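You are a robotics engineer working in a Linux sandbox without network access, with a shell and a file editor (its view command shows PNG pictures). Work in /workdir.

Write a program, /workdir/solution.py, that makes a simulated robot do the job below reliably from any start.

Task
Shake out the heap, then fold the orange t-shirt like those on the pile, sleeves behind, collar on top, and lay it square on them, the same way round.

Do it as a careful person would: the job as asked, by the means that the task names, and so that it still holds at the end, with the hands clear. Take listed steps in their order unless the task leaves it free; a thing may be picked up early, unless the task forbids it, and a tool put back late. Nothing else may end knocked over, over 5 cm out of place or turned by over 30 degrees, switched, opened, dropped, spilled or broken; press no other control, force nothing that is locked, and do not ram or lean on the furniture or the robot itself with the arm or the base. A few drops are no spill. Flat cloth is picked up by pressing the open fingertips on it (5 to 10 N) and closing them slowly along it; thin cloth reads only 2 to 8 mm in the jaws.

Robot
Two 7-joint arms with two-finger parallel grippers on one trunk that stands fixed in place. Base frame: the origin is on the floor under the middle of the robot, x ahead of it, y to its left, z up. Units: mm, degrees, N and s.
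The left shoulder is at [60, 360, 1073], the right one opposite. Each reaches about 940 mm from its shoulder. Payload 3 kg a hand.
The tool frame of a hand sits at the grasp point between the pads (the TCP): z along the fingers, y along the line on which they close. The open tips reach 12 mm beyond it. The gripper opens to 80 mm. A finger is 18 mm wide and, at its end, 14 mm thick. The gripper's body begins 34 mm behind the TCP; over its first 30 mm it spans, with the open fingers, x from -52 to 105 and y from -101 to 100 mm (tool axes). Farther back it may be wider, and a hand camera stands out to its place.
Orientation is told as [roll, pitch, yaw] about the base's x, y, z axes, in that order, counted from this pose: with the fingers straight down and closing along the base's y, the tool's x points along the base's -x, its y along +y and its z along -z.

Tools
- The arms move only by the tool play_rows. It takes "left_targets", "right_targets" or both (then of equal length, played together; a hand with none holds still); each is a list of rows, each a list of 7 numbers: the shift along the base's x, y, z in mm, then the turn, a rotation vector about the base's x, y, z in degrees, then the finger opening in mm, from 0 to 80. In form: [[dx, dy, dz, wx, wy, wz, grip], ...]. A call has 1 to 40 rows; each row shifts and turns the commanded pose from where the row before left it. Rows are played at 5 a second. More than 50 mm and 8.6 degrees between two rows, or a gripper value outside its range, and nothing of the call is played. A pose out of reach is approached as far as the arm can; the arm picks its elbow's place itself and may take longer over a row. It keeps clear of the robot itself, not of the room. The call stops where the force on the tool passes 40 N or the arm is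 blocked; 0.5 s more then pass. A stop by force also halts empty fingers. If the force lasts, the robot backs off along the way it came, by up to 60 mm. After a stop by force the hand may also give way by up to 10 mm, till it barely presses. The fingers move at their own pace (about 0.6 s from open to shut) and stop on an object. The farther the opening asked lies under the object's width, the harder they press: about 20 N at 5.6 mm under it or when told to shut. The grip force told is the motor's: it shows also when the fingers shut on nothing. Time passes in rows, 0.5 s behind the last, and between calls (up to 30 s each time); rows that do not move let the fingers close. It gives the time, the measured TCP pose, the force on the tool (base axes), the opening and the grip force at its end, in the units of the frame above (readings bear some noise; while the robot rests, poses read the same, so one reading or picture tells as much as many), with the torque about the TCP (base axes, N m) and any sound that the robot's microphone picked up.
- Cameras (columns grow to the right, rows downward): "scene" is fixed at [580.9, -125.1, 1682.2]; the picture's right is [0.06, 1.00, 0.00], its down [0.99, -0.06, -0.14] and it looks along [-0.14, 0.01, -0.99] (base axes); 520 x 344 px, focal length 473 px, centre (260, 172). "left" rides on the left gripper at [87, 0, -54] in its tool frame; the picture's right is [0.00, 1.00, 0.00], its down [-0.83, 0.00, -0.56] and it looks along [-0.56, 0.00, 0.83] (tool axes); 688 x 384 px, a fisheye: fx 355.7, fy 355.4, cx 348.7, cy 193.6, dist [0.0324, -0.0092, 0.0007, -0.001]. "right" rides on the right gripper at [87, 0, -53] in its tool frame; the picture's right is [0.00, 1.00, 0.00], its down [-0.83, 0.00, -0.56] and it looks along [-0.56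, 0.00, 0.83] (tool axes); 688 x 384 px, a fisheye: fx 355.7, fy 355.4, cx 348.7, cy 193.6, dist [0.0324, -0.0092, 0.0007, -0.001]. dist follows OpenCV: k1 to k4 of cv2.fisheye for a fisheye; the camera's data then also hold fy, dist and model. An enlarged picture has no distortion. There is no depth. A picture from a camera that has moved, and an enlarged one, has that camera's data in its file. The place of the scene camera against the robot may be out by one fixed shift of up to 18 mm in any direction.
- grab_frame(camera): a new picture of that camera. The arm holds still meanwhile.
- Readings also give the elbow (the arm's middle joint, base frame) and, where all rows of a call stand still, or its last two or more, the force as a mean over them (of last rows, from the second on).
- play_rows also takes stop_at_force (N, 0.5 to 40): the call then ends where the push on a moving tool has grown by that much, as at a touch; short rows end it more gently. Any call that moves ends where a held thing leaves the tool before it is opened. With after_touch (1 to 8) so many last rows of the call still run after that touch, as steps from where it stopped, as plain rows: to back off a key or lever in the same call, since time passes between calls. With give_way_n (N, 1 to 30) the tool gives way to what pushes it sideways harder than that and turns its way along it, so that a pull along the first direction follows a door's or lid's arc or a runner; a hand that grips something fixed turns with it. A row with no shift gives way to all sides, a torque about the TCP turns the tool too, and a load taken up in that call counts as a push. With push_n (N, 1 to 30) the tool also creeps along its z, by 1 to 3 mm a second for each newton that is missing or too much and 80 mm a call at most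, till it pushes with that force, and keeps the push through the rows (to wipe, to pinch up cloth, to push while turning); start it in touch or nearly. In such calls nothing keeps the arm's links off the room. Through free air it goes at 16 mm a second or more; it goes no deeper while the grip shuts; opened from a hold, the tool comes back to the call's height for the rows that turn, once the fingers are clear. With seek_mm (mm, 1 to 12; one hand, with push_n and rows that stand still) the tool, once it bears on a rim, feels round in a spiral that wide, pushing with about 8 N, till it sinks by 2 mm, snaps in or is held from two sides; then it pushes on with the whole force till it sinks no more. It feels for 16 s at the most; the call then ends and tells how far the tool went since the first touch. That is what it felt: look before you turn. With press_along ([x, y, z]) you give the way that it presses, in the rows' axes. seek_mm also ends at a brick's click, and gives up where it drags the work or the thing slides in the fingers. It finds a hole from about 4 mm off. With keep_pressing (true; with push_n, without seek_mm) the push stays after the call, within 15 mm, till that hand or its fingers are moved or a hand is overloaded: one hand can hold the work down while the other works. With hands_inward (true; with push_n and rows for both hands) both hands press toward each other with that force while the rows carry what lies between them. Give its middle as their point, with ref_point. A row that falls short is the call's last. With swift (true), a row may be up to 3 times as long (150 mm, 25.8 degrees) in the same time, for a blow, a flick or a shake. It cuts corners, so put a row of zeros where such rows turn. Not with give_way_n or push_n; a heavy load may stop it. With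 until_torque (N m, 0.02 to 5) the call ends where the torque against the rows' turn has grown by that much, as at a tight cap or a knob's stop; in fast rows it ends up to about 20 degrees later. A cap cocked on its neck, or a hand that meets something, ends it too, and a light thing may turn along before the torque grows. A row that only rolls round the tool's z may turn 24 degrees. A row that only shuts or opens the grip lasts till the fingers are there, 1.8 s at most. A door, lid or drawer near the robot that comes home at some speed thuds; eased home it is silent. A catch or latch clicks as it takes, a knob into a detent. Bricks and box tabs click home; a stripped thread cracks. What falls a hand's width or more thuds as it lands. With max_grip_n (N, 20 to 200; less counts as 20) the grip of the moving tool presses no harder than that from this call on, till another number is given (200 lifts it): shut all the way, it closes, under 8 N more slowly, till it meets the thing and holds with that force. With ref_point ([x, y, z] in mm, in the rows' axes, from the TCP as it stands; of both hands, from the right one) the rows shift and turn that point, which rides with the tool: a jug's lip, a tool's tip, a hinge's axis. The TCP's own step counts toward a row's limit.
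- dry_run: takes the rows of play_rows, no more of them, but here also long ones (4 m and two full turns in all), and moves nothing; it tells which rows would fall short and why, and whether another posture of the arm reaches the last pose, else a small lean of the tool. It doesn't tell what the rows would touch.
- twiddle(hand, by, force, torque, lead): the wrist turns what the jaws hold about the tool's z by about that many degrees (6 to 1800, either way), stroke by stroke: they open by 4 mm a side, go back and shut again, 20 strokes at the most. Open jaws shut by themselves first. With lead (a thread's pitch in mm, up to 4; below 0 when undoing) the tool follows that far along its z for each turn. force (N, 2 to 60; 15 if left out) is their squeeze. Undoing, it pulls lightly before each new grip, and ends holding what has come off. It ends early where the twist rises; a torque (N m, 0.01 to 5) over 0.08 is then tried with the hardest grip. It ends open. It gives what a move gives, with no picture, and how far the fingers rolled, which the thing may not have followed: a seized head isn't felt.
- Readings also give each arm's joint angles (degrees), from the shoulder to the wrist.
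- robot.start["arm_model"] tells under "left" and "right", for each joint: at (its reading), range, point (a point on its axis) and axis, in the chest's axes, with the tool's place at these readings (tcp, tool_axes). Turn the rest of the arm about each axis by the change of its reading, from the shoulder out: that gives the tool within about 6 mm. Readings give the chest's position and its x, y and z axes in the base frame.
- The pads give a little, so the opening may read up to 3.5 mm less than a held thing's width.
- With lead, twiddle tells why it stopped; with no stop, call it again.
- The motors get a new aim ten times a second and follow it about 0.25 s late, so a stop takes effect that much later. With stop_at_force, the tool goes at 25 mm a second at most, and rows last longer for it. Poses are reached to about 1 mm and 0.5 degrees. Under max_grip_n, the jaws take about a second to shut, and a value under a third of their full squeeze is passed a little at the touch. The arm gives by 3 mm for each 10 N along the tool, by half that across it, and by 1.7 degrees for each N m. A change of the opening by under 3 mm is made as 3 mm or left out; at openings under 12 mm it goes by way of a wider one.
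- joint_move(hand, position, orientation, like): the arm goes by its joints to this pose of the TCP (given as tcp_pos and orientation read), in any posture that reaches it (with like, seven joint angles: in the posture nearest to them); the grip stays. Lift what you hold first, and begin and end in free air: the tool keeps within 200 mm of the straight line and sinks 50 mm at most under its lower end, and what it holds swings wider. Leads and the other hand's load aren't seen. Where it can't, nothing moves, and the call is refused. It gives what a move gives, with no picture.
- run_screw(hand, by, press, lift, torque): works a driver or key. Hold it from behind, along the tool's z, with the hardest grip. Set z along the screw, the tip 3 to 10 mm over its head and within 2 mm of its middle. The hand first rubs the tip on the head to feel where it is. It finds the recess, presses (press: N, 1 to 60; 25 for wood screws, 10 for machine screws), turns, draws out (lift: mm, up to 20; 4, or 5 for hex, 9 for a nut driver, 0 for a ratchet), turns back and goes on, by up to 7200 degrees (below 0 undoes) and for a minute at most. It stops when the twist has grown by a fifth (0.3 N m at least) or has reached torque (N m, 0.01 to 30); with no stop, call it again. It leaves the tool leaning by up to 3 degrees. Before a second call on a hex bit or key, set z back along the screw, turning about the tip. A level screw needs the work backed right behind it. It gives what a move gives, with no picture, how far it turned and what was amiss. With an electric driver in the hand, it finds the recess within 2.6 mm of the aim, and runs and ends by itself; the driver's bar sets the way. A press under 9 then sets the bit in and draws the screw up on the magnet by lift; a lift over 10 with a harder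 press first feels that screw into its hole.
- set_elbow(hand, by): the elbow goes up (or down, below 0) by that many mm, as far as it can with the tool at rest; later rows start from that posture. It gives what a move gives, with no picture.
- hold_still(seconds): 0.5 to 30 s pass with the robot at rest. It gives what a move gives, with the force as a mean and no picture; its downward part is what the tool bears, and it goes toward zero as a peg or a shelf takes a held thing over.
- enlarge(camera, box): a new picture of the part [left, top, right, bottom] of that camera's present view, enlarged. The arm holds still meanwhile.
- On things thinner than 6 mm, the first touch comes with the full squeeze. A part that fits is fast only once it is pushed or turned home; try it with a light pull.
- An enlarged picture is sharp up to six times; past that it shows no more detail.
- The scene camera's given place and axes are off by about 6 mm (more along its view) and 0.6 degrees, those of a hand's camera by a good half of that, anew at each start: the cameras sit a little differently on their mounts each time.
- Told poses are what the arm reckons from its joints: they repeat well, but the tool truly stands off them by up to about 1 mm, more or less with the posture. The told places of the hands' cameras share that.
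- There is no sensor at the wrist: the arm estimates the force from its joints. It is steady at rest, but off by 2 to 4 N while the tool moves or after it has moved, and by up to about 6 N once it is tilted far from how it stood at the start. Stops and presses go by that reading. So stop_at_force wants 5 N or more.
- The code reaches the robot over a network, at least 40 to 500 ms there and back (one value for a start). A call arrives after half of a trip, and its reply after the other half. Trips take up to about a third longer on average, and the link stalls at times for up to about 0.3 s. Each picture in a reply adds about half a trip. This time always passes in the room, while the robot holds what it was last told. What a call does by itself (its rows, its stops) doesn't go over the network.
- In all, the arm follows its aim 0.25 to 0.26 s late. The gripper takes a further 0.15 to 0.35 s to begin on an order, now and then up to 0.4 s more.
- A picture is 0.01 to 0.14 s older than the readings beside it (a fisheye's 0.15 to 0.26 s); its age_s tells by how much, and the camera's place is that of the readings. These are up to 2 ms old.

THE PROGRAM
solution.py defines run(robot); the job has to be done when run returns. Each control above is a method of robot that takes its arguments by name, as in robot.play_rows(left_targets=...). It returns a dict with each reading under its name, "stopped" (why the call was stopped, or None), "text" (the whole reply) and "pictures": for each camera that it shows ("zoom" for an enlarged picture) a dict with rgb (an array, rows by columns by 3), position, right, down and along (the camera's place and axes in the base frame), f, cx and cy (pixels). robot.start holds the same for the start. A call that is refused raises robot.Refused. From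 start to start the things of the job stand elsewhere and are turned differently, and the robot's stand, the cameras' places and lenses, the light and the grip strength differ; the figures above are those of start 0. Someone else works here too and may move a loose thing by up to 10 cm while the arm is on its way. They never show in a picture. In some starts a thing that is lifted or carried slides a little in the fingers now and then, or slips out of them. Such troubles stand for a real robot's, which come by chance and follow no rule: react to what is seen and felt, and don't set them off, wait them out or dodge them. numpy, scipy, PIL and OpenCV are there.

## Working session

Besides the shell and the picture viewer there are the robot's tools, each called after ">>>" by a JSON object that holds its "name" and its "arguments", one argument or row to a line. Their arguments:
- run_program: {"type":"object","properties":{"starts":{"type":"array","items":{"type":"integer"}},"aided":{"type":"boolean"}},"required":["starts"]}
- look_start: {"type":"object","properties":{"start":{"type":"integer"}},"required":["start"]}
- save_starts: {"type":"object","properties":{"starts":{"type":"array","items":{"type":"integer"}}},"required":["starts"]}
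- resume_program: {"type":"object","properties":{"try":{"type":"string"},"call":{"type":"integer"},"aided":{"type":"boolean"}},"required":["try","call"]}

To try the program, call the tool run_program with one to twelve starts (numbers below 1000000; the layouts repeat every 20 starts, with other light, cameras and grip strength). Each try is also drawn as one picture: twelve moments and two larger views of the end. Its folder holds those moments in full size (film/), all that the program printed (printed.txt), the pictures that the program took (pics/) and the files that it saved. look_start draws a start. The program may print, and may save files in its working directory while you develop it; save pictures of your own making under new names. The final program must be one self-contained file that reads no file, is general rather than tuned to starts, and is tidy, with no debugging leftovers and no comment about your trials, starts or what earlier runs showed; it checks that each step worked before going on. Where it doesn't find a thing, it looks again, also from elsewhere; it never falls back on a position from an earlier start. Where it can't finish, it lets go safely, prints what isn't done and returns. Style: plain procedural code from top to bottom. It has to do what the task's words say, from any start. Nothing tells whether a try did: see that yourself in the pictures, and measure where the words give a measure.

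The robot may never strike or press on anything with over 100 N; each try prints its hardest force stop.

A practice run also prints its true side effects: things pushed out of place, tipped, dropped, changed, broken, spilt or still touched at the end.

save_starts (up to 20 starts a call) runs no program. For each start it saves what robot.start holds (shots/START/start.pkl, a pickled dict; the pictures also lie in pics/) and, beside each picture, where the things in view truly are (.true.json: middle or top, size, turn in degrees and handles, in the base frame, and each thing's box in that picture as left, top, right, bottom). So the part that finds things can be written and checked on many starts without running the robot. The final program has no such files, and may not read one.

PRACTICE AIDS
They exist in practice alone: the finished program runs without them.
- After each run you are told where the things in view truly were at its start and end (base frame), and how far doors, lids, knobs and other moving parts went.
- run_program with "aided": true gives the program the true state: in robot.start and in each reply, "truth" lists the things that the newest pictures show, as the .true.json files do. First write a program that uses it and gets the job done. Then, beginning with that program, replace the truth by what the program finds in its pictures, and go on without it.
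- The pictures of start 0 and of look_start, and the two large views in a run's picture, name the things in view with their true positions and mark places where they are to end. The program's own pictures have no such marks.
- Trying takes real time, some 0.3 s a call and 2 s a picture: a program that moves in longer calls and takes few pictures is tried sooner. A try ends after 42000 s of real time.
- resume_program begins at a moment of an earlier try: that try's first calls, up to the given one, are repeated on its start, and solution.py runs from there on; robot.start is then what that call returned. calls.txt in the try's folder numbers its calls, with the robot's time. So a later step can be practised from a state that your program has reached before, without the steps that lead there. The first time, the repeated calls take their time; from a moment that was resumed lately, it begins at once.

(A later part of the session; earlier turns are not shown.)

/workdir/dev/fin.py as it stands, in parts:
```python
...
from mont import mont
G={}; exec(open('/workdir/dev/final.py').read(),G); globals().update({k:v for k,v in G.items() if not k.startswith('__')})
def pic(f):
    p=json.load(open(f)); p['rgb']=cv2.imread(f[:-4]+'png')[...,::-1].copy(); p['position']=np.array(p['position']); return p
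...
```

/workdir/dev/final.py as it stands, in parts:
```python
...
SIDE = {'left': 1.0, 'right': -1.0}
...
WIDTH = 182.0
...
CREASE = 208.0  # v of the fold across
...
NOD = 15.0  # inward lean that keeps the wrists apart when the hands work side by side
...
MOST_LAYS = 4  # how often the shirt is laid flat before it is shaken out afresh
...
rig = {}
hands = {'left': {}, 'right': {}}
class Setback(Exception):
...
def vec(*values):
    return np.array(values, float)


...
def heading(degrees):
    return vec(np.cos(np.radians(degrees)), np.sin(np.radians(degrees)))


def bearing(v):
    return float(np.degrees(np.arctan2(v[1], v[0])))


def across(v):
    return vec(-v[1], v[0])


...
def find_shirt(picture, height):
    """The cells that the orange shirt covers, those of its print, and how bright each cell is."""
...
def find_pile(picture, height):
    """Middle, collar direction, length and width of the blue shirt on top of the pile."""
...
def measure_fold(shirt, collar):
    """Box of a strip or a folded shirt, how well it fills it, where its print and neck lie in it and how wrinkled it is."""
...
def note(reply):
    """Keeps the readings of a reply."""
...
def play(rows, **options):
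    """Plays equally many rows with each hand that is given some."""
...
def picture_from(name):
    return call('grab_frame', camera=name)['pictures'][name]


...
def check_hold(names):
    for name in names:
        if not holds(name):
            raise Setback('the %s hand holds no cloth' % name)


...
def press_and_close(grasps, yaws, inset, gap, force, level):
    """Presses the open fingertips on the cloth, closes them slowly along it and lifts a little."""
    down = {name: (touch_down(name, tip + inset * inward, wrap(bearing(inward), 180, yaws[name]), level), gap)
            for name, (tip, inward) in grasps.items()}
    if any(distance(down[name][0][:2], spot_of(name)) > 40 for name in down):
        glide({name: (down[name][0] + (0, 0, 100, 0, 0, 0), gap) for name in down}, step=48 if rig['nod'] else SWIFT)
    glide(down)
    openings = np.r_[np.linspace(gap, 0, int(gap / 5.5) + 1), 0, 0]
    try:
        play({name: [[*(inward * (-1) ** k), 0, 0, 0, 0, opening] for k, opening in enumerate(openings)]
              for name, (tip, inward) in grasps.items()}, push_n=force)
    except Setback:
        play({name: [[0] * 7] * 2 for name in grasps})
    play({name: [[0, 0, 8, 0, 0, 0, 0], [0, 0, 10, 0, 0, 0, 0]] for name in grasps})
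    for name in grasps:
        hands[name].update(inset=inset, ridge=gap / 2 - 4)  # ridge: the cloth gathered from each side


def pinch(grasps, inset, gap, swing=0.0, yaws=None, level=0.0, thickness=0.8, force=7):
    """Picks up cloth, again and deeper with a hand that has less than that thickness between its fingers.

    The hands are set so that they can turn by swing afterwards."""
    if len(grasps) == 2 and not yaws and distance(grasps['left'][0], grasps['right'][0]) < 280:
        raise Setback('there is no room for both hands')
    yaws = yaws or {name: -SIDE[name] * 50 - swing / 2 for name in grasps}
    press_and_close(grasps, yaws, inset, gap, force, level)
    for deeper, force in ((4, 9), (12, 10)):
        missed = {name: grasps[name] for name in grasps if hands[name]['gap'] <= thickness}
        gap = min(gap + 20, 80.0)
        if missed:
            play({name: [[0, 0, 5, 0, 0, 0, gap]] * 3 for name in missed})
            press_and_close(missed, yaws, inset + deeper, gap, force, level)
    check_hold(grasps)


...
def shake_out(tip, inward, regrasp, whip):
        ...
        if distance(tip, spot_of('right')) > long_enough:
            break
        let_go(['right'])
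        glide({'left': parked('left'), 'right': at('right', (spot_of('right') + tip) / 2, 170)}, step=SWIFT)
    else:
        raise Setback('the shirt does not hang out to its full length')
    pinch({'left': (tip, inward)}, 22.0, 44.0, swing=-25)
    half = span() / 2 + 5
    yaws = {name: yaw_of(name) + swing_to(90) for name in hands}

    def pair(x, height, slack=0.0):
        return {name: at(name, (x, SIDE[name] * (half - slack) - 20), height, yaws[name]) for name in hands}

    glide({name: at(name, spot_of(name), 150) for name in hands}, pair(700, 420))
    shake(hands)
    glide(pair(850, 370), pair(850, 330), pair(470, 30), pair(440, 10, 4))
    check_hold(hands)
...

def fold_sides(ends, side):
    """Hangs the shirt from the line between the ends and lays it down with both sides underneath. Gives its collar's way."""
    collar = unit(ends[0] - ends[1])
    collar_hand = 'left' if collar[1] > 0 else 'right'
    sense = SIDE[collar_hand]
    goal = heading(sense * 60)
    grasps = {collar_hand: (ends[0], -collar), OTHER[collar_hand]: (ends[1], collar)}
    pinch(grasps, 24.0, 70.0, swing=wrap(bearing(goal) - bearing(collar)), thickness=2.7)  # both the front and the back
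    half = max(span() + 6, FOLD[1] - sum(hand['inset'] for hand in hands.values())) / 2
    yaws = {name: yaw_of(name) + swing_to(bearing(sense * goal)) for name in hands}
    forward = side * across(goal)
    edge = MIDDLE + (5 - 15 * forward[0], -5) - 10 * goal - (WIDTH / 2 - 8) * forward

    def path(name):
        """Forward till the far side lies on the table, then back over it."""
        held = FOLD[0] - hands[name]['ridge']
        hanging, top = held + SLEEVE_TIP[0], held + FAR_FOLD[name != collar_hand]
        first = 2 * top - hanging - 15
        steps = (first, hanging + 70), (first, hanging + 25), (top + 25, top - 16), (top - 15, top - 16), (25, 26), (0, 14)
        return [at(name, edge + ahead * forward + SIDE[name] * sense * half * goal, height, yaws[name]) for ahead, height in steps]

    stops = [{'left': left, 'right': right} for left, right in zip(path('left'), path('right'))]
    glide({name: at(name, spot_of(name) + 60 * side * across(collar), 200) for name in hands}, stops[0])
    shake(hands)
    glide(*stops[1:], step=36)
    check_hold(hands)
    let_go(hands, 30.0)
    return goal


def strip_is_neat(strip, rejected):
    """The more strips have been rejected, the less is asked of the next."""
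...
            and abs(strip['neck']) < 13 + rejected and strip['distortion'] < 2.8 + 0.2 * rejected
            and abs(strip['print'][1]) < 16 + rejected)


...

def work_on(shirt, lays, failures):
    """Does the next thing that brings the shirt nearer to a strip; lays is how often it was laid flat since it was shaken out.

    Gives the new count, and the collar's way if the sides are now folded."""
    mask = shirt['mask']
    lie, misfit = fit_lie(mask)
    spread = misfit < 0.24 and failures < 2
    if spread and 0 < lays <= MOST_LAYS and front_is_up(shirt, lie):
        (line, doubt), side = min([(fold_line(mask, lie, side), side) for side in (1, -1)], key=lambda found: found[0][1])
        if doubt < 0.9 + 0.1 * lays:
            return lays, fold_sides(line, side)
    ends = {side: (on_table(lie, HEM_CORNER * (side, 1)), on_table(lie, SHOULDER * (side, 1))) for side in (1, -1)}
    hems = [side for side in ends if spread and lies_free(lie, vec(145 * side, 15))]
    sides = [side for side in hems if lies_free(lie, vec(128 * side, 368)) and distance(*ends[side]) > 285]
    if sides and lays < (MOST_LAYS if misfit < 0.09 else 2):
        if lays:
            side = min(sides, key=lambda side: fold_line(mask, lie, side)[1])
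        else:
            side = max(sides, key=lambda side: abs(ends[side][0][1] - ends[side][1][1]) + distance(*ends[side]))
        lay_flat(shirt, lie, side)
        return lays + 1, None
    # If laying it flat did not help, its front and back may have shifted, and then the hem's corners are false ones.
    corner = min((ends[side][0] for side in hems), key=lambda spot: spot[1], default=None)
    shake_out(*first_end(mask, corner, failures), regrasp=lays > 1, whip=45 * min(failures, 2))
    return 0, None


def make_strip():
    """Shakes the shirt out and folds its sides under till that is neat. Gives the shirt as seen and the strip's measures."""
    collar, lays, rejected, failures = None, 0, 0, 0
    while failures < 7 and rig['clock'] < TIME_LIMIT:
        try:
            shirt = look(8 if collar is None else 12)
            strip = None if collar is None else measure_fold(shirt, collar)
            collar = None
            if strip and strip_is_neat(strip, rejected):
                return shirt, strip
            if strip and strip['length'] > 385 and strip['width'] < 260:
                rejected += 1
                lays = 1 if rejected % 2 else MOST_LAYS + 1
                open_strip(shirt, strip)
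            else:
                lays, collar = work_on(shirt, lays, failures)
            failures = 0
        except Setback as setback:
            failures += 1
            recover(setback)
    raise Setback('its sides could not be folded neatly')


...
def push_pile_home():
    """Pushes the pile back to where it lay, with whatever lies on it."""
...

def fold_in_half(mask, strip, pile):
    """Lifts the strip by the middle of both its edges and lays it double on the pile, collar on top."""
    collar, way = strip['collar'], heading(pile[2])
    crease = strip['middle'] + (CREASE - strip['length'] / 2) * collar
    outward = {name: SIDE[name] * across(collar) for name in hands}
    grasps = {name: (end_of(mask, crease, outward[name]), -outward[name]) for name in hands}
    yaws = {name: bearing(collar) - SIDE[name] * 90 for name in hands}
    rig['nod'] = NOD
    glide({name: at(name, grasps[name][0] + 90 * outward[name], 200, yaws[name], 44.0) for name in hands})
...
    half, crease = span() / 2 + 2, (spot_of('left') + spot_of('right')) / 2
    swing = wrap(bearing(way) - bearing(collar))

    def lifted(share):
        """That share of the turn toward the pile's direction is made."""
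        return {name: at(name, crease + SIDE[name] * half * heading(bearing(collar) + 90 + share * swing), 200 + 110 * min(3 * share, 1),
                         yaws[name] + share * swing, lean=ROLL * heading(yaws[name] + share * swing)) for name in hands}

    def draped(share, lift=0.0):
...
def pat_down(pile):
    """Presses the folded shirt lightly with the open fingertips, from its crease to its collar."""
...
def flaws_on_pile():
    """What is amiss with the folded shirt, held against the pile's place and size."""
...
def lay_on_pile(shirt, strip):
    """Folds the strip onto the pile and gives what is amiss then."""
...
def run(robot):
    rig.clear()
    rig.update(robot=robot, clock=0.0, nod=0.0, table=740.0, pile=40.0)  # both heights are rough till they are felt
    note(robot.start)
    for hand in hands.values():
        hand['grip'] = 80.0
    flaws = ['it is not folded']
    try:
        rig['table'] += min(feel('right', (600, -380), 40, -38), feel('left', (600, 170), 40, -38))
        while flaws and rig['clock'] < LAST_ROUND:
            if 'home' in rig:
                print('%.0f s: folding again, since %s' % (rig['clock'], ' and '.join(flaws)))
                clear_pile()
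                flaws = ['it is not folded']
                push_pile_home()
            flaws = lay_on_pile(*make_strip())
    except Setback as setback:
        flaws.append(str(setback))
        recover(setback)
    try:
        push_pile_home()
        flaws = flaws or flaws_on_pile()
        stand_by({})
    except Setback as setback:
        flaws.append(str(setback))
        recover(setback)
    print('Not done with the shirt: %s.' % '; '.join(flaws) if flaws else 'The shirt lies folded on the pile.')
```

```bash
cd /workdir; python3 - <<'E'
s=open('dev/final.py').read()
def rep(a,b,n=1):
    global s
    assert s.count(a)==n,(a,s.count(a)); s=s.replace(a,b)
# width feedback
rep("FAR_FOLD = (116.0, 106.0)","FAR_FOLD = (113.0, 103.0)")
rep('''def fold_sides(ends, side):
    """Hangs the shirt from the line between the ends and lays it down with both sides underneath. Gives its collar's way."""''',
'''def fold_sides(ends, side, trim):
    """Hangs the shirt from the line between the ends and lays it down with both sides underneath, narrower by trim.

    Gives its collar's way."""''')
rep("held + FAR_FOLD[name != collar_hand]","held + FAR_FOLD[name != collar_hand] - trim")
rep("def work_on(shirt, lays, failures):","def work_on(shirt, lays, failures, trim):")
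rep("fold_sides(line, side)","fold_sides(line, side, trim)")
rep("work_on(shirt, lays, failures)\n","work_on(shirt, lays, failures, trim)\n")
rep("collar, lays, rejected, failures = None, 0, 0, 0","collar, lays, rejected, failures, trim = None, 0, 0, 0, 0.0")
rep("""                lays = 1 if rejected % 2 else MOST_LAYS + 1
""","""                lays = 1 if rejected % 2 else MOST_LAYS + 1
                if strip['fill'] > 0.91:
                    trim = np.clip(trim + 0.7 * (strip['width'] - WIDTH), -6, 16)
""")
rep("abs(strip['width'] - WIDTH) < 14 + rejected","abs(strip['width'] - WIDTH) < 13 + rejected")
rep("abs(strip['print'][1]) < 16 + rejected","abs(strip['print'][1]) < 18 + rejected")
# firmer presses get time to build up; the strip's edges get their own pinch
rep("    openings = np.r_[np.linspace(gap, 0, int(gap / 5.5) + 1), 0, 0]\n",
    "    openings = np.r_[[gap] * 2 * (force - 7), np.linspace(gap, 0, int(gap / 5.5) + 1), 0, 0]  # a firmer press takes longer to build up\n")
rep("def pinch(grasps, inset, gap, swing=0.0, yaws=None, level=0.0, thickness=0.8, force=7):","def pinch(grasps, inset, gap, swing=0.0, level=0.0, thickness=0.8, force=7):")
rep("len(grasps) == 2 and not yaws and distance","len(grasps) == 2 and distance")
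rep("yaws = yaws or {name:","yaws = {name:")
rep('''def fold_in_half(''','''def pinch_edges(grasps, yaws):
    """Pinches through both layers of the strip's edges. A hand that gets only the upper one smooths it back and tries again."""
    press_and_close(grasps, yaws, 27.0, 64.0, 9, 0.0)
    for inset, gap in ((27.0, 68.0), (31.0, 80.0)):
        missed = {name: grasps[name] for name in grasps if hands[name]['gap'] < 5.1}
        if missed:
            play({name: [[0, 0, -8, 0, 0, 0, 0]] * 2 for name in missed})
            play({name: [[0] * 6 + [opening] for opening in np.linspace(0, 66, 13)] for name in missed}, push_n=6)
            play({name: [[0, 0, 8, 0, 0, 0, gap]] * 3 for name in missed})
            press_and_close(missed, yaws, inset, gap, 10, 0.0)
    check_hold(grasps)


def fold_in_half(''')
rep("    pinch(grasps, 27.0, 64.0, yaws=yaws, thickness=5.1, force=9)  # both layers, or the side folds would open\n","    pinch_edges(grasps, yaws)\n")
# a fold that has suffered in the push home is made again
rep("""            flaws = lay_on_pile(*make_strip())
""","""            flaws = lay_on_pile(*make_strip())
            if not flaws:
                push_pile_home()
                flaws = flaws_on_pile()
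""")
rep("        flaws = flaws or flaws_on_pile()\n","")
open('dev/final.py','w').write(s)
E
python3 - <<'E'
import sys; sys.path.insert(0,'/workdir/dev')
from fin import *
d='/workdir/runs/019_start106'
L=[l.split() for l in open(d+'/calls.txt')]
a=[i for i,l in enumerate(L) if l[3]=='grab_frame' and abs(float(l[1])-201)<1][0]; print(*[' '.join(l) for l in L[a:a+11]],sep='\n')
s=find_shirt(pic(d+'/pics/086_right.json'),750.2); m=measure_fold(s,heading(60))
fs=sorted(glob.glob(d+'/pics/*_left.json'),key=lambda f:int(f.split('/')[-1].split('_')[0])); f=[f for f in fs if int(f.split('/')[-1].split('_')[0])<144][-2]
mid,c,*size=find_pile(pic(f),772.2); print(f,mid,bearing(c),size)
crease=m['middle']+(CREASE-m['length']/2)*m['collar']
tips={n:end_of(s['mask'],crease,SIDE[n]*across(m['collar'])).tolist() for n in SIDE}
open('/workdir/dev/r1.py','w').write('''

def run(robot):
    global end_of, glide, press_and_close
    rig.update(robot=robot, clock=0.0, nod=NOD, table=738.2, pile=40.0, place=vec(*%r), size=vec(*%r))
    note(robot.start)
    for hand in hands.values():
        hand.update(grip=0.0, inset=27.0, ridge=28.0)
    print('resumed', {n: (h['pose'].round(), h['gap']) for n, h in hands.items()})
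    tips = %r
    real = end_of, glide, press_and_close
    def first(*a):
        global end_of, glide, press_and_close
        end_of, glide = real[:2]
        def logged(grasps, *a):
            for n in grasps: picture_from(n)
            print('before', {n: (hands[n]['pose'].round(), hands[n]['gap']) for n in grasps})
            real[2](grasps, *a)
            print('pinched', a[1:], {n: hands[n]['gap'] for n in hands})
        press_and_close = logged
    end_of = lambda mask, start, outward: vec(*tips['left' if outward @ across(heading(60)) > 0 else 'right'])
    glide = lambda *a, **k: None
    press_and_close = first
    fold_in_half(None, {'collar': vec(*%r), 'middle': vec(*%r), 'length': %r}, rig['place'])
    pat_down(rig['place'])
    print(flaws_on_pile())
'''%([*map(float,mid),bearing(c)],[*map(float,size)],tips,m['collar'].tolist(),m['middle'].tolist(),float(m['length'])))
print(tips)
E
cat dev/final.py dev/r1.py > solution.py; python3 -c "exec(open('/workdir/solution.py').read())"
```

```text
80 200.8 s grab_frame
81 205.8 s play_rows
82 207.4 s play_rows
83 208.7 s play_rows
84 212.2 s play_rows
85 213.9 s play_rows
86 215.8 s play_rows
87 216.7 s play_rows
88 220.8 s play_rows
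89 222.0 s play_rows
90 226.5 s play_rows
/workdir/runs/019_start106/pics/104_left.json [611.8723189  267.06434653] 2.3859441280365 [np.float64(211.9307151279886), np.float64(176.32227859217215)]
{'left': [581.9296161504558, -72.12317172076263], 'right': [732.0526883033689, -157.90779548103671]}
```

```bash
cd /workdir; ls; ls dev | head -100; wc -l solution.py dev/final.py dev/final_019.py; cat dev/r1.py; cat dev/build.sh
```

```text
dev
pics
runs
shots
solution.py
start0
a_head.py
arms.py
b_see.py
build.sh
c_move.py
cal.py
d_steps.py
e1.py
e10.py
e11.py
e12.py
e13.py
e14.py
e2.py
e3.py
e3g.py
e4.py
e5.py
e6.py
e7.py
e8.py
e9.py
edge.py
fin.py
final.py
final_019.py
fl.py
geo.py
lib0.py
log.py
m10.py
m11.py
m12.py
m13.py
m4.py
m5.py
m6.py
m7.py
m8.py
mock.py
mont.py
old
old10
old11
old12
old13
old5
old7
old8
p1.py
p2.py
p3.py
p4.py
piles.pkl
pk.py
r1.py
rp.py
seq.py
sl.py
sp.py
t1.py
true_019.txt
vp.py
vq.py
vw.py
z_dev.py
  1035 solution.py
  1009 dev/final.py
   990 dev/final_019.py
  3034 total


def run(robot):
    global end_of, glide, press_and_close
    rig.update(robot=robot, clock=0.0, nod=NOD, table=738.2, pile=40.0, place=vec(*[611.8723189028933, 267.06434652754837, 2.3859441280365]), size=vec(*[211.9307151279886, 176.32227859217215]))
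    note(robot.start)
    for hand in hands.values():
        hand.update(grip=0.0, inset=27.0, ridge=28.0)
    print('resumed', {n: (h['pose'].round(), h['gap']) for n, h in hands.items()})
    tips = {'left': [581.9296161504558, -72.12317172076263], 'right': [732.0526883033689, -157.90779548103671]}
    real = end_of, glide, press_and_close
    def first(*a):
        global end_of, glide, press_and_close
        end_of, glide = real[:2]
        def logged(grasps, *a):
            for n in grasps: picture_from(n)
            print('before', {n: (hands[n]['pose'].round(), hands[n]['gap']) for n in grasps})
            real[2](grasps, *a)
            print('pinched', a[1:], {n: hands[n]['gap'] for n in hands})
        press_and_close = logged
    end_of = lambda mask, start, outward: vec(*tips['left' if outward @ across(heading(60)) > 0 else 'right'])
    glide = lambda *a, **k: None
    press_and_close = first
    fold_in_half(None, {'collar': vec(*[0.49613898675812823, 0.8682431144665749]), 'middle': vec(*[663.2396290831692, -107.83064666756228]), 'length': 434.67659634436046}, rig['place'])
    pat_down(rig['place'])
    print(flaws_on_pile())
cd /workdir/dev; cat final.py z_dev.py $1 > ../solution.py
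```

```bash
cd /workdir; diff dev/final_019.py dev/final.py
```

```text
31c31
< FAR_FOLD = (116.0, 106.0)  # u of the other side fold, at the shoulder and at the hem
---
> FAR_FOLD = (113.0, 103.0)  # u of the other side fold, at the shoulder and at the hem
518c518
<     openings = np.r_[np.linspace(gap, 0, int(gap / 5.5) + 1), 0, 0]
---
>     openings = np.r_[[gap] * 2 * (force - 7), np.linspace(gap, 0, int(gap / 5.5) + 1), 0, 0]  # a firmer press takes longer to build up
529c529
< def pinch(grasps, inset, gap, swing=0.0, yaws=None, level=0.0, thickness=0.8, force=7):
---
> def pinch(grasps, inset, gap, swing=0.0, level=0.0, thickness=0.8, force=7):
533c533
<     if len(grasps) == 2 and not yaws and distance(grasps['left'][0], grasps['right'][0]) < 280:
---
>     if len(grasps) == 2 and distance(grasps['left'][0], grasps['right'][0]) < 280:
535c535
<     yaws = yaws or {name: -SIDE[name] * 50 - swing / 2 for name in grasps}
---
>     yaws = {name: -SIDE[name] * 50 - swing / 2 for name in grasps}
676,677c676,679
< def fold_sides(ends, side):
<     """Hangs the shirt from the line between the ends and lays it down with both sides underneath. Gives its collar's way."""
---
> def fold_sides(ends, side, trim):
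>     """Hangs the shirt from the line between the ends and lays it down with both sides underneath, narrower by trim.
> 
>     Gives its collar's way."""
692c694
<         hanging, top = held + SLEEVE_TIP[0], held + FAR_FOLD[name != collar_hand]
---
>         hanging, top = held + SLEEVE_TIP[0], held + FAR_FOLD[name != collar_hand] - trim
708c710
<     return (strip['length'] > 410 and abs(strip['width'] - WIDTH) < 14 + rejected and strip['fill'] > 0.93 - 0.005 * rejected
---
>     return (strip['length'] > 410 and abs(strip['width'] - WIDTH) < 13 + rejected and strip['fill'] > 0.93 - 0.005 * rejected
710c712
<             and abs(strip['print'][1]) < 16 + rejected)
---
>             and abs(strip['print'][1]) < 18 + rejected)
722c724
< def work_on(shirt, lays, failures):
---
> def work_on(shirt, lays, failures, trim):
732c734
<             return lays, fold_sides(line, side)
---
>             return lays, fold_sides(line, side, trim)
751c753
<     collar, lays, rejected, failures = None, 0, 0, 0
---
>     collar, lays, rejected, failures, trim = None, 0, 0, 0, 0.0
761a764,765
>                 if strip['fill'] > 0.91:
>                     trim = np.clip(trim + 0.7 * (strip['width'] - WIDTH), -6, 16)
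764c768
<                 lays, collar = work_on(shirt, lays, failures)
---
>                 lays, collar = work_on(shirt, lays, failures, trim)
878a883,895
> def pinch_edges(grasps, yaws):
>     """Pinches through both layers of the strip's edges. A hand that gets only the upper one smooths it back and tries again."""
>     press_and_close(grasps, yaws, 27.0, 64.0, 9, 0.0)
>     for inset, gap in ((27.0, 68.0), (31.0, 80.0)):
>         missed = {name: grasps[name] for name in grasps if hands[name]['gap'] < 5.1}
>         if missed:
>             play({name: [[0, 0, -8, 0, 0, 0, 0]] * 2 for name in missed})
>             play({name: [[0] * 6 + [opening] for opening in np.linspace(0, 66, 13)] for name in missed}, push_n=6)
>             play({name: [[0, 0, 8, 0, 0, 0, gap]] * 3 for name in missed})
>             press_and_close(missed, yaws, inset, gap, 10, 0.0)
>     check_hold(grasps)
> 
> 
888c905
<     pinch(grasps, 27.0, 64.0, yaws=yaws, thickness=5.1, force=9)  # both layers, or the side folds would open
---
>     pinch_edges(grasps, yaws)
979a997,999
>             if not flaws:
>                 push_pile_home()
>                 flaws = flaws_on_pile()
985d1004
<         flaws = flaws or flaws_on_pile()
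```

```bash
cd /workdir; sed -n 1,520p dev/final.py
```

```text
"""Shakes out the orange t-shirt, folds it like those on the pile and lays it on them.

The folds are made by hanging the shirt from both hands and laying it down again:
first its sides go under, which leaves a strip, then the strip is laid double on the pile.
Where the right hand cannot reach over the pile, the pile is slid nearer and pushed back afterwards.
Units are mm, degrees, N and s.
"""
import cv2
import numpy as np
from scipy.ndimage import binary_fill_holes
from scipy.optimize import minimize
from scipy.spatial.transform import Rotation

SIDE = {'left': 1.0, 'right': -1.0}
OTHER = {'left': 'right', 'right': 'left'}

# Plan views: cell [i, j] shows the table at x = CORNER[0] + i * CELL, y = CORNER[1] + j * CELL.
CELL = 2.0
CORNER = np.array([340.0, -490.0])
CELLS = (330, 590)

# The flat shirt: u across it from its middle, v along it from the hem.
HALF_OUTLINE = [(160, 0), (160, 240), (195, 227), (253, 314), (140, 386), (54, 432), (30, 420)]
OUTLINE = np.array(HALF_OUTLINE + [(-u, v) for u, v in HALF_OUTLINE[::-1]], float)
HEM_CORNER, SHOULDER, SLEEVE_TIP, NECK, PRINT = np.array([(160, 0), (128, 392), (253, 314), (0, 425), (0, 272)], float)
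LENGTH = 432.0

# The folds. Cloth rolls round a fold, so the lines lie a little outside the edges that they give.
WIDTH = 182.0
FOLD = np.array([93.0, 411.0])  # u of the side fold that is held, and v where it meets the shoulder
FAR_FOLD = (113.0, 103.0)  # u of the other side fold, at the shoulder and at the hem
CREASE = 208.0  # v of the fold across

# The hands.
TIP = 12.0  # from the TCP to the fingertips
SWIFT = 90.0  # length of a row with empty hands
NOD = 15.0  # inward lean that keeps the wrists apart when the hands work side by side
ROLL = 24.0  # further inward lean that keeps the side folds shut while the strip hangs
PITCH = {'left': 8.0, 'right': 28.0}  # forward lean over the pile

MIDDLE = np.array([630.0, -90.0])  # of the area where both hands work
MOST_LAYS = 4  # how often the shirt is laid flat before it is shaken out afresh
LAST_ROUND = 1100.0  # no new round is begun after this time
TIME_LIMIT = 1750.0

rig = {}
hands = {'left': {}, 'right': {}}


class Setback(Exception):
    """A step did not work; the text says which."""


def vec(*values):
    return np.array(values, float)


def unit(v):
    return v / max(np.linalg.norm(v), 1e-9)


def distance(a, b):
    return np.linalg.norm(a - b, axis=-1)


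def heading(degrees):
    return vec(np.cos(np.radians(degrees)), np.sin(np.radians(degrees)))


def bearing(v):
    return float(np.degrees(np.arctan2(v[1], v[0])))


def across(v):
    return vec(-v[1], v[0])


def wrap(degrees, period=360.0, middle=0.0):
    return (degrees - middle + period / 2) % period - period / 2 + middle


# ---------------------------------------------------------------- reading pictures

def plan_view(picture, height):
    """A hand camera's picture as seen from straight above, for things at that height, and which cells it covers."""
    i, j = np.indices(CELLS)
    rays = np.dstack([CORNER[0] + i * CELL, CORNER[1] + j * CELL, np.full(CELLS, height)]) - picture['position']
    x, y, z = (rays @ np.array(picture[axis]) for axis in ('right', 'down', 'along'))
    radius = np.hypot(x, y) + 1e-9
    angle = np.arctan2(radius, z)
    scale = angle * (1 + sum(k * angle ** (2 * n + 2) for n, k in enumerate(picture['dist']))) / radius
    column = (picture['cx'] + picture['f'] * x * scale).astype(np.float32)
    row = (picture['cy'] + picture['fy'] * y * scale).astype(np.float32)
    rgb = picture['rgb']
    covered = (z > 0) & (column > 0) & (row > 0) & (column < rgb.shape[1] - 1) & (row < rgb.shape[0] - 1)
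    return cv2.remap(rgb, column, row, cv2.INTER_LINEAR).astype(np.float32), covered


def tints(plan, covered):
    """Log ratios red/green and green/blue, each counted from the bare wood's."""
    logs = np.log(cv2.GaussianBlur(plan, (0, 0), 0.8) + 6)
    red, yellow = logs[..., 0] - logs[..., 1], logs[..., 1] - logs[..., 2]
    warm = covered & (red > 0.04) & (yellow > 0.12) & (plan[..., 0] > 70)
    if warm.sum() < 500:
        raise Setback('the table is not in view')
    wood = warm & (red < np.percentile(red[warm], 25) + 0.1)
    return [(layer - np.median(layer[wood])) * covered for layer in (red, yellow)]


def places(mask):
    return np.argwhere(mask) * CELL + CORNER


def area_of(mask):
    return mask.sum() * CELL ** 2


def shrunk(mask, cells):
    return cv2.erode(mask.astype(np.uint8), np.ones((2 * cells + 1,) * 2, np.uint8)) > 0


def hull_of(mask):
    canvas = np.zeros(CELLS, np.uint8)
    if mask.any():
        cv2.fillConvexPoly(canvas, cv2.convexHull(np.argwhere(mask)[:, ::-1].copy()), 1)
    return canvas > 0


def largest_patch(mask):
    mask = cv2.morphologyEx(mask.astype(np.uint8), cv2.MORPH_OPEN, np.ones((3, 3), np.uint8))
    count, labels, stats, _ = cv2.connectedComponentsWithStats(mask)
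    if count < 2:
        return np.zeros(mask.shape, bool)
    return binary_fill_holes(labels == 1 + np.argmax(stats[1:, cv2.CC_STAT_AREA]))


def box_of(mask, along):
    """Middle, lengthwise direction (the one nearest to along), length and width of the mask's box."""
    points = places(mask).astype(np.float32)
    turn = wrap(cv2.minAreaRect(points)[2], 90, bearing(along))
    axes = np.array([heading(turn), across(heading(turn))])
    low, high = np.percentile(points @ axes.T, [0.3, 99.7], axis=0)
    return (low + high) / 2 @ axes, axes[0], *(high - low + 3)


def end_of(mask, start, outward, within=400):
    """Where a line from the start leaves the mask."""
    offsets = places(mask) - start
    ahead = (offsets @ outward)[np.abs(offsets @ across(outward)) < 4]
    return start + outward * ahead[ahead < within].max(initial=0)


def tip_toward(mask, score, radius=45):
    """The point of the mask that scores highest, the more pointed the better, and the way into the cloth from it."""
    points = places(mask)
    crowded = cv2.GaussianBlur(mask.astype(np.float32), (0, 0), 24 / CELL)[mask]
    tip = points[np.argmax(score(points) - 150 * crowded)]
    return tip, unit(points[distance(points, tip) < radius].mean(0) - tip)


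def find_shirt(picture, height):
    """The cells that the orange shirt covers, those of its print, and how bright each cell is."""
    plan, covered = plan_view(picture, height)
    red, yellow = tints(plan, covered)
    red = red + 0.12 * ((plan[..., 0] > 247) & (yellow > 0.1))  # overexposed cloth shows by its lack of blue
    mask = largest_patch((red > 0.15) & (yellow > -0.1) & (plan[..., 0] > 40))
    if area_of(mask) < 8000:
        raise Setback('the orange shirt is not in view')
    return {'mask': mask, 'print': shrunk(mask, 4) & covered & (red < 0.08), 'light': np.log(plan[..., 0] + 6)}


def blue_on_table(picture, height):
    plan, covered = plan_view(picture, height)
    red, yellow = tints(plan, covered)
    wood = covered & (red > -0.2) & (red < 0.1) & (np.abs(yellow) < 0.18)
    table = hull_of(largest_patch(shrunk(wood & (plan[..., 0] > 0.55 * np.median(plan[wood, 0])), 2)))
    return table & (red < -0.35) & (yellow < -0.45)


def find_pile(picture, height):
    """Middle, collar direction, length and width of the blue shirt on top of the pile."""
    blue = blue_on_table(picture, height)
    mask = largest_patch(blue)
    printed = shrunk(mask & ~blue, 1)
    if area_of(mask) < 25000 or printed.sum() < 30:
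        raise Setback('the pile is not in view')
    return box_of(mask, places(mask).mean(0) - places(printed).mean(0))


def measure_fold(shirt, collar):
    """Box of a strip or a folded shirt, how well it fills it, where its print and neck lie in it and how wrinkled it is."""
    mask = shirt['mask']
    middle, collar, length, width = box_of(mask, collar)
    lie = flat_lie(middle + (length / 2 - LENGTH + 260) * collar, bearing(collar) - 90)
    top, distortion = match_part(mask, lie, 1, (-72, 72, 390, 460))
    shown = area_of(shirt['print']) > 1500
    printed = (places(shirt['print']).mean(0) - middle) @ np.array([collar, across(collar)]).T if shown else vec(np.inf, np.inf)
    plain = shrunk(mask, 5) & shrunk(~hull_of(shirt['print']), 4)
    plain[plain] = (places(plain) - middle) @ collar < length / 2 - 65
    weight = plain.astype(np.float32)
    fine, coarse = (cv2.GaussianBlur(shirt['light'] * weight, (0, 0), blur)[plain] / cv2.GaussianBlur(weight, (0, 0), blur)[plain]
                    for blur in (1.5, 8))
    return {'middle': middle, 'collar': collar, 'length': length, 'width': width, 'fill': area_of(mask) / (length * width),
            'lie': lie, 'neck': (on_table(top, NECK) - middle) @ across(collar), 'distortion': distortion,
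            'print': printed, 'wrinkles': 100 * np.std(fine - coarse) if plain.any() else np.inf}


# ---------------------------------------------------------------- how the shirt lies
# A lie is (x, y, turn, fold direction, fold offset): the flat shirt, folded over once at most, set on the table.

def cut(polygon, normal, offset):
    """The part of the polygon where point @ normal <= offset."""
    depth = polygon @ normal - offset
    kept = []
    for k in range(len(polygon)):
        if (depth[k - 1] < 0) != (depth[k] < 0):
            kept.append(polygon[k] + (polygon[k - 1] - polygon[k]) * depth[k] / (depth[k] - depth[k - 1]))
        if depth[k] < 0:
            kept.append(polygon[k])
    return np.array(kept).reshape(-1, 2)


def flat_lie(spot, turn):
    return vec(*spot, turn, 0, 400)


def on_table(lie, points):
    """Where points of the flat shirt are in that lie."""
    along, normal = heading(lie[2]), heading(lie[3])
    beyond = np.maximum(points @ normal - lie[4], 0)
    folded = points - np.multiply.outer(2 * beyond - np.minimum(beyond, 8), normal)
    return lie[:2] + (folded - (0, 260)) @ np.array([along, across(along)])


def silhouette(lie):
    canvas = np.zeros(CELLS, np.uint8)
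    normal = heading(lie[3])
    for piece in (cut(OUTLINE, normal, lie[4]), cut(OUTLINE, -normal, -lie[4])):
        if len(piece) > 2:
            cells = (on_table(lie, piece) - CORNER) / CELL
            cv2.fillPoly(canvas, [np.int32(cells[:, ::-1] * 16)], 1, shift=4)
    return canvas


def lies_around(mask):
    """Lies that cover about as much as the mask and have the same middle."""
    middle = places(mask).mean(0)
    folds = [(0, 400)] + [(way, 230 * heading(way)[1] + out) for way in range(0, 360, 15) for out in (10, 45, 80, 120, 160)]
    lies = []
    for way, offset in folds:
        shape = silhouette(vec(670, 100, 0, way, offset)) > 0
        if abs(shape.sum() / mask.sum() - 1.04) < 0.12 or offset == 400:
            u, v = places(shape).mean(0) - (670, 100)
            lies += [vec(*(middle - u * heading(turn) - v * heading(turn + 90)), turn, way, offset) for turn in range(0, 360, 10)]
    return lies


def fit_lie(mask):
    """The lie whose silhouette matches the mask best, and the share of the area that it leaves unmatched."""
    seen, cells = mask.astype(np.uint8), mask.sum()

    def misfit(lie):
        return cv2.countNonZero(cv2.bitwise_xor(silhouette(lie), seen)) / cells

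    results = []
    for lie in sorted(lies_around(mask), key=misfit)[:8]:
        for size in (1.0, 0.4):
            simplex = np.vstack([lie, lie + size * np.diag([20, 20, 6, 6, 20])])
            lie = minimize(misfit, lie, method='Nelder-Mead', options={'initial_simplex': simplex, 'maxfev': 220}).x
        results.append((lie, misfit(lie)))
    return min(results, key=lambda result: result[1])


def match_part(mask, lie, side, window):
    """Shifts and turns a flat lie till its outline within the window (u from, u to, v from, v to) follows the mask's.

    Gives that lie and how far the two outlines lie apart on average."""
    u, v = np.meshgrid(np.arange(window[0], window[1], CELL) * side, np.arange(window[2], window[3], CELL))
    points = np.c_[u.ravel(), v.ravel()]
    shape = np.zeros(u.shape, np.uint8)
    cv2.fillPoly(shape, [np.int32((OUTLINE - window[::2]) / CELL * 16)], 255, shift=4)
    border = np.count_nonzero(cv2.Canny(shape, 50, 100))
    pivot, seen = points.mean(0), mask.astype(np.float32)
    anchor = on_table(flat_lie(lie[:2], lie[2]), pivot)

    def moved(change):
        turn = lie[2] + change[2]
        return flat_lie(anchor + change[:2] - on_table(flat_lie((0, 0), turn), pivot), turn)

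    def apart(change):
        cells = ((on_table(moved(change), points) - CORNER) / CELL).astype(np.float32).reshape(*u.shape, 2)
        return np.abs(cv2.remap(seen, cells[..., 1], cells[..., 0], cv2.INTER_LINEAR) - shape / 255).sum() * CELL / border

    simplex = np.vstack([np.zeros(3), np.diag([12, 12, 5])])
    best = minimize(apart, np.zeros(3), method='Nelder-Mead', options={'initial_simplex': simplex, 'xatol': 0.3, 'fatol': 0.02})
    return moved(best.x), best.fun


def fold_line(mask, lie, side):
    """Where one side's fold meets the shoulder and the hem, and how unsure that is: under 1 if that side lies flat."""
    whole, apart = match_part(mask, lie, side, (-70, 290, -40, 470))
    top, top_apart = match_part(mask, whole, side, (-70, 170, 350, 470))
    hem, hem_apart = match_part(mask, whole, side, (50, 200, -40, 130))
    ends = on_table(top, FOLD * (side, 1)), on_table(hem, FOLD * (side, 0))
    return ends, max(apart / 11, top_apart / 2.8, hem_apart / 3.3, (FOLD[1] - distance(*ends)) / 38, abs(top[2] - hem[2]) / 15)


def lies_free(lie, point):
    """Whether no distant part of the shirt lies on or under this point of it."""
    normal = heading(lie[3])
    beyond = point @ normal - lie[4]
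    twin = point - 2 * beyond * normal
    return abs(beyond) < 45 or cv2.pointPolygonTest(OUTLINE.astype(np.float32), tuple(map(float, twin)), True) < -15


def front_is_up(shirt, lie):
    """Whether the part of the shirt that is not folded over lies front up, going by the print."""
    shows = (distance(places(shirt['print']), on_table(lie, PRINT)) < 75).sum() > 6
    return shows != (PRINT @ heading(lie[3]) > lie[4])


# ---------------------------------------------------------------- moving
# A pose is (x, y, z, yaw, lean x, lean y): fingers down, turned by yaw, their tips leaning that way.
# A waypoint is (pose, finger opening), with None to keep the opening.

def tool(pose):
    return Rotation.from_rotvec([pose[5], -pose[4], 0], degrees=True) * Rotation.from_euler('z', pose[3], degrees=True)


def from_shoulder(name, position):
    return position[:3] - vec(60, SIDE[name] * 360, 1073)


def note(reply):
    """Keeps the readings of a reply."""
    for name, hand in hands.items():
        if name + '_tcp_pos' in reply:
            position, orientation = vec(*reply[name + '_tcp_pos']), list(reply[name + '_orientation'])
            turn = Rotation.from_euler('xyz', orientation, degrees=True)
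            fingers = turn.apply([0, 0, -1])
            lean = unit(fingers[:2]) * np.degrees(np.arccos(min(-fingers[2], 1)))
            yaw = bearing((tool(vec(0, 0, 0, 0, *lean)).inv() * turn).apply([1, 0, 0]))
            yaw = wrap(yaw, 360, bearing(from_shoulder(name, position)) - SIDE[name] * 45)
            hand.update(pose=vec(*position, yaw, *lean), orientation=orientation,
                        gap=reply[name + '_finger_gap'], joints=reply[name + '_joint angles'])
    rig['clock'] = reply.get('clock', rig['clock'])
    return reply


def call(control, **arguments):
    try:
        return note(getattr(rig['robot'], control)(**arguments))
    except rig['robot'].Refused as refusal:
        raise Setback('%s was refused: %s' % (control, refusal))


def spot_of(name):
    return hands[name]['pose'][:2]


def yaw_of(name):
    return hands[name]['pose'][3]


def span():
    return distance(spot_of('left'), spot_of('right'))


def swing_to(direction):
    """By how much the line from the right hand to the left has to turn to point that way."""
    return wrap(direction - bearing(spot_of('left') - spot_of('right')))


def within_arm(name, pose):
    """The pose, with the fingertips leaning outward by as much more as the arm needs to reach it with ease."""
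    out = from_shoulder(name, pose)
    leans = pose[4:] + np.outer(np.arange(0, 51), unit(out[:2]))
    angle = np.radians(np.linalg.norm(leans, axis=1))
    along = np.c_[np.radians(leans) * np.sinc(angle / np.pi)[:, None], -np.cos(angle)] @ out
    stretch = np.hypot(along - 207, np.sqrt(out @ out - along ** 2) - 88)  # from the shoulder to the wrist
    body_height = pose[2] + 34 * np.cos(angle) - 108 * np.sin(angle) - rig['table']
    stretch[1:][body_height[1:] < 5] = np.inf
    return vec(*pose[:4], *leans[np.argmax(stretch <= max(stretch.min(), 698))])


def at(name, spot, height, yaw=None, grip=None, lean=(0.0, 0.0)):
    """A waypoint with the fingertips at that height over a spot of the table."""
    yaw = yaw_of(name) if yaw is None else yaw
    return within_arm(name, vec(*spot, rig['table'] + TIP + height, yaw, *(lean + rig['nod'] * heading(yaw)))), grip


def raised(name, by):
    return hands[name]['pose'] + (0, 0, by, 0, 0, 0), None


def parked(name):
    return at(name, (680, SIDE[name] * 440), 330, yaw=0.0, grip=80.0)


def viewpoint(name):
    return vec(525, SIDE[name] * 70, rig['table'] + 560, 0, -13, 0), 80.0


def play(rows, **options):
    """Plays equally many rows with each hand that is given some."""
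    for first in range(0, max(map(len, rows.values())), 40):
        part = {name: [[float(x) for x in row] for row in rows[name][first:first + 40]] for name in rows}
        reply = call('play_rows', **{name + '_targets': part[name] for name in part}, **options)
        for name in part:
            hands[name]['grip'] = part[name][-1][6]
        if reply['stopped']:
            raise Setback('a move was stopped: %s' % reply['stopped'])


def glide(*stops, step=48.0, **options):
    """Goes through the stops in straight lines. A stop gives each moving hand its waypoint."""
    now = {name: (hand['pose'], hand['grip']) for name, hand in hands.items() if any(name in stop for stop in stops)}
    rows = {name: [] for name in now}
    swift = step > 50
    for stop in stops:
        moves = [stop[name][0] - now[name][0] for name in stop]
        count = int(max(max(np.linalg.norm(m[:3]) / step, np.linalg.norm(m[3:]) / (14 if swift else 7.6)) for m in moves)) + 1
        for name in now:
            pose, grip = stop.get(name, now[name])
            grip = now[name][1] if grip is None else grip
            poses = np.linspace(now[name][0], pose, count + 1)
            rows[name] += [[*(b - a)[:3], *(tool(b) * tool(a).inv()).as_rotvec(degrees=True), grip] for a, b in zip(poses, poses[1:])]
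            rows[name] += [[0] * 6 + [grip]] * swift
            now[name] = pose, grip
    play(rows, **options, **({'swift': True} if swift else {}))
    if any(distance(hands[name]['pose'][:3], now[name][0][:3]) > 35 for name in now):
        raise Setback('a hand did not get where it was to go')


def stand_by(stop):
    """Takes the empty hands to the given waypoints or out of the way, and sets an arm right whose elbow has wandered."""
    rig['nod'] = 0.0
    glide({name: stop.get(name) or parked(name) for name in hands}, step=SWIFT)
    for name, hand in hands.items():
        if abs(hand['joints'][2]) > 45:
            azimuth = bearing(from_shoulder(name, hand['pose']))
            like = [-SIDE[name] * azimuth, 15, 0, hand['joints'][3], 0, hand['joints'][5], SIDE[name] * (yaw_of(name) - azimuth)]
            try:
                call('joint_move', hand=name, position=hand['pose'][:3].tolist(), orientation=hand['orientation'], like=like)
            except Setback:
                continue
    call('hold_still', seconds=0.5)


def picture_from(name):
    return call('grab_frame', camera=name)['pictures'][name]


def view_from_above(name):
    stand_by({name: viewpoint(name)})
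    return picture_from(name)


def view_near(spot):
    """A closer picture of a spot on the left side of the table."""
    stand_by({'left': (vec(np.clip(spot[0] + 10, 480, 615), np.clip(spot[1] - 10, 150, 600), rig['table'] + 420, 0, -30, 0), 80.0)})
    return picture_from('left')


def look(height):
    """The shirt on the table, by the right hand's camera or else by the left's."""
    try:
        return find_shirt(view_from_above('right'), rig['table'] + height)
    except Setback:
        return find_shirt(view_from_above('left'), rig['table'] + height)


def feel(name, spot, highest, lowest):
    """Lowers a hand over a spot till its fingertips touch, and gives the height over the table of what they met."""
    above = {name: at(name, spot, highest, 0.0, 80.0)}
    glide({name: at(name, spot, 250, 0.0, 80.0)}, above, step=SWIFT)
    try:
        glide({name: at(name, spot, lowest)}, step=2, stop_at_force=6)
    except Setback:
        height = hands[name]['pose'][2] - TIP - 2 - rig['table']
        glide(above)
        return height
    raise Setback('the %s hand felt nothing beneath it' % name)


# ---------------------------------------------------------------- handling cloth
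# A grasp is (tip, inward): a point of the shirt's outline and the way into the cloth from it.

def holds(name):
    return hands[name]['grip'] == 0 and hands[name]['gap'] > 0.8


def check_hold(names):
    for name in names:
        if not holds(name):
            raise Setback('the %s hand holds no cloth' % name)


def touch_down(name, spot, yaw, level):
    """The pose just over the cloth at a spot, with both fingertips as level as the reach allows."""
    pose = at(name, spot, level + 15, yaw)[0]
    needed = np.linalg.norm(pose[4:])
    if needed and not rig['nod']:
        outward = pose[4:] / needed
        sideways = heading(wrap(yaw, 180, bearing(outward)))
        nod = sideways * min(needed / max(sideways @ outward, 0.1), 14)
        pose[4:] = nod + max(needed - nod @ outward, 0) * outward
    return pose


def press_and_close(grasps, yaws, inset, gap, force, level):
    """Presses the open fingertips on the cloth, closes them slowly along it and lifts a little."""
    down = {name: (touch_down(name, tip + inset * inward, wrap(bearing(inward), 180, yaws[name]), level), gap)
            for name, (tip, inward) in grasps.items()}
    if any(distance(down[name][0][:2], spot_of(name)) > 40 for name in down):
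        glide({name: (down[name][0] + (0, 0, 100, 0, 0, 0), gap) for name in down}, step=48 if rig['nod'] else SWIFT)
    glide(down)
    openings = np.r_[[gap] * 2 * (force - 7), np.linspace(gap, 0, int(gap / 5.5) + 1), 0, 0]  # a firmer press takes longer to build up
    try:
        play({name: [[*(inward * (-1) ** k), 0, 0, 0, 0, opening] for k, opening in enumerate(openings)]
```

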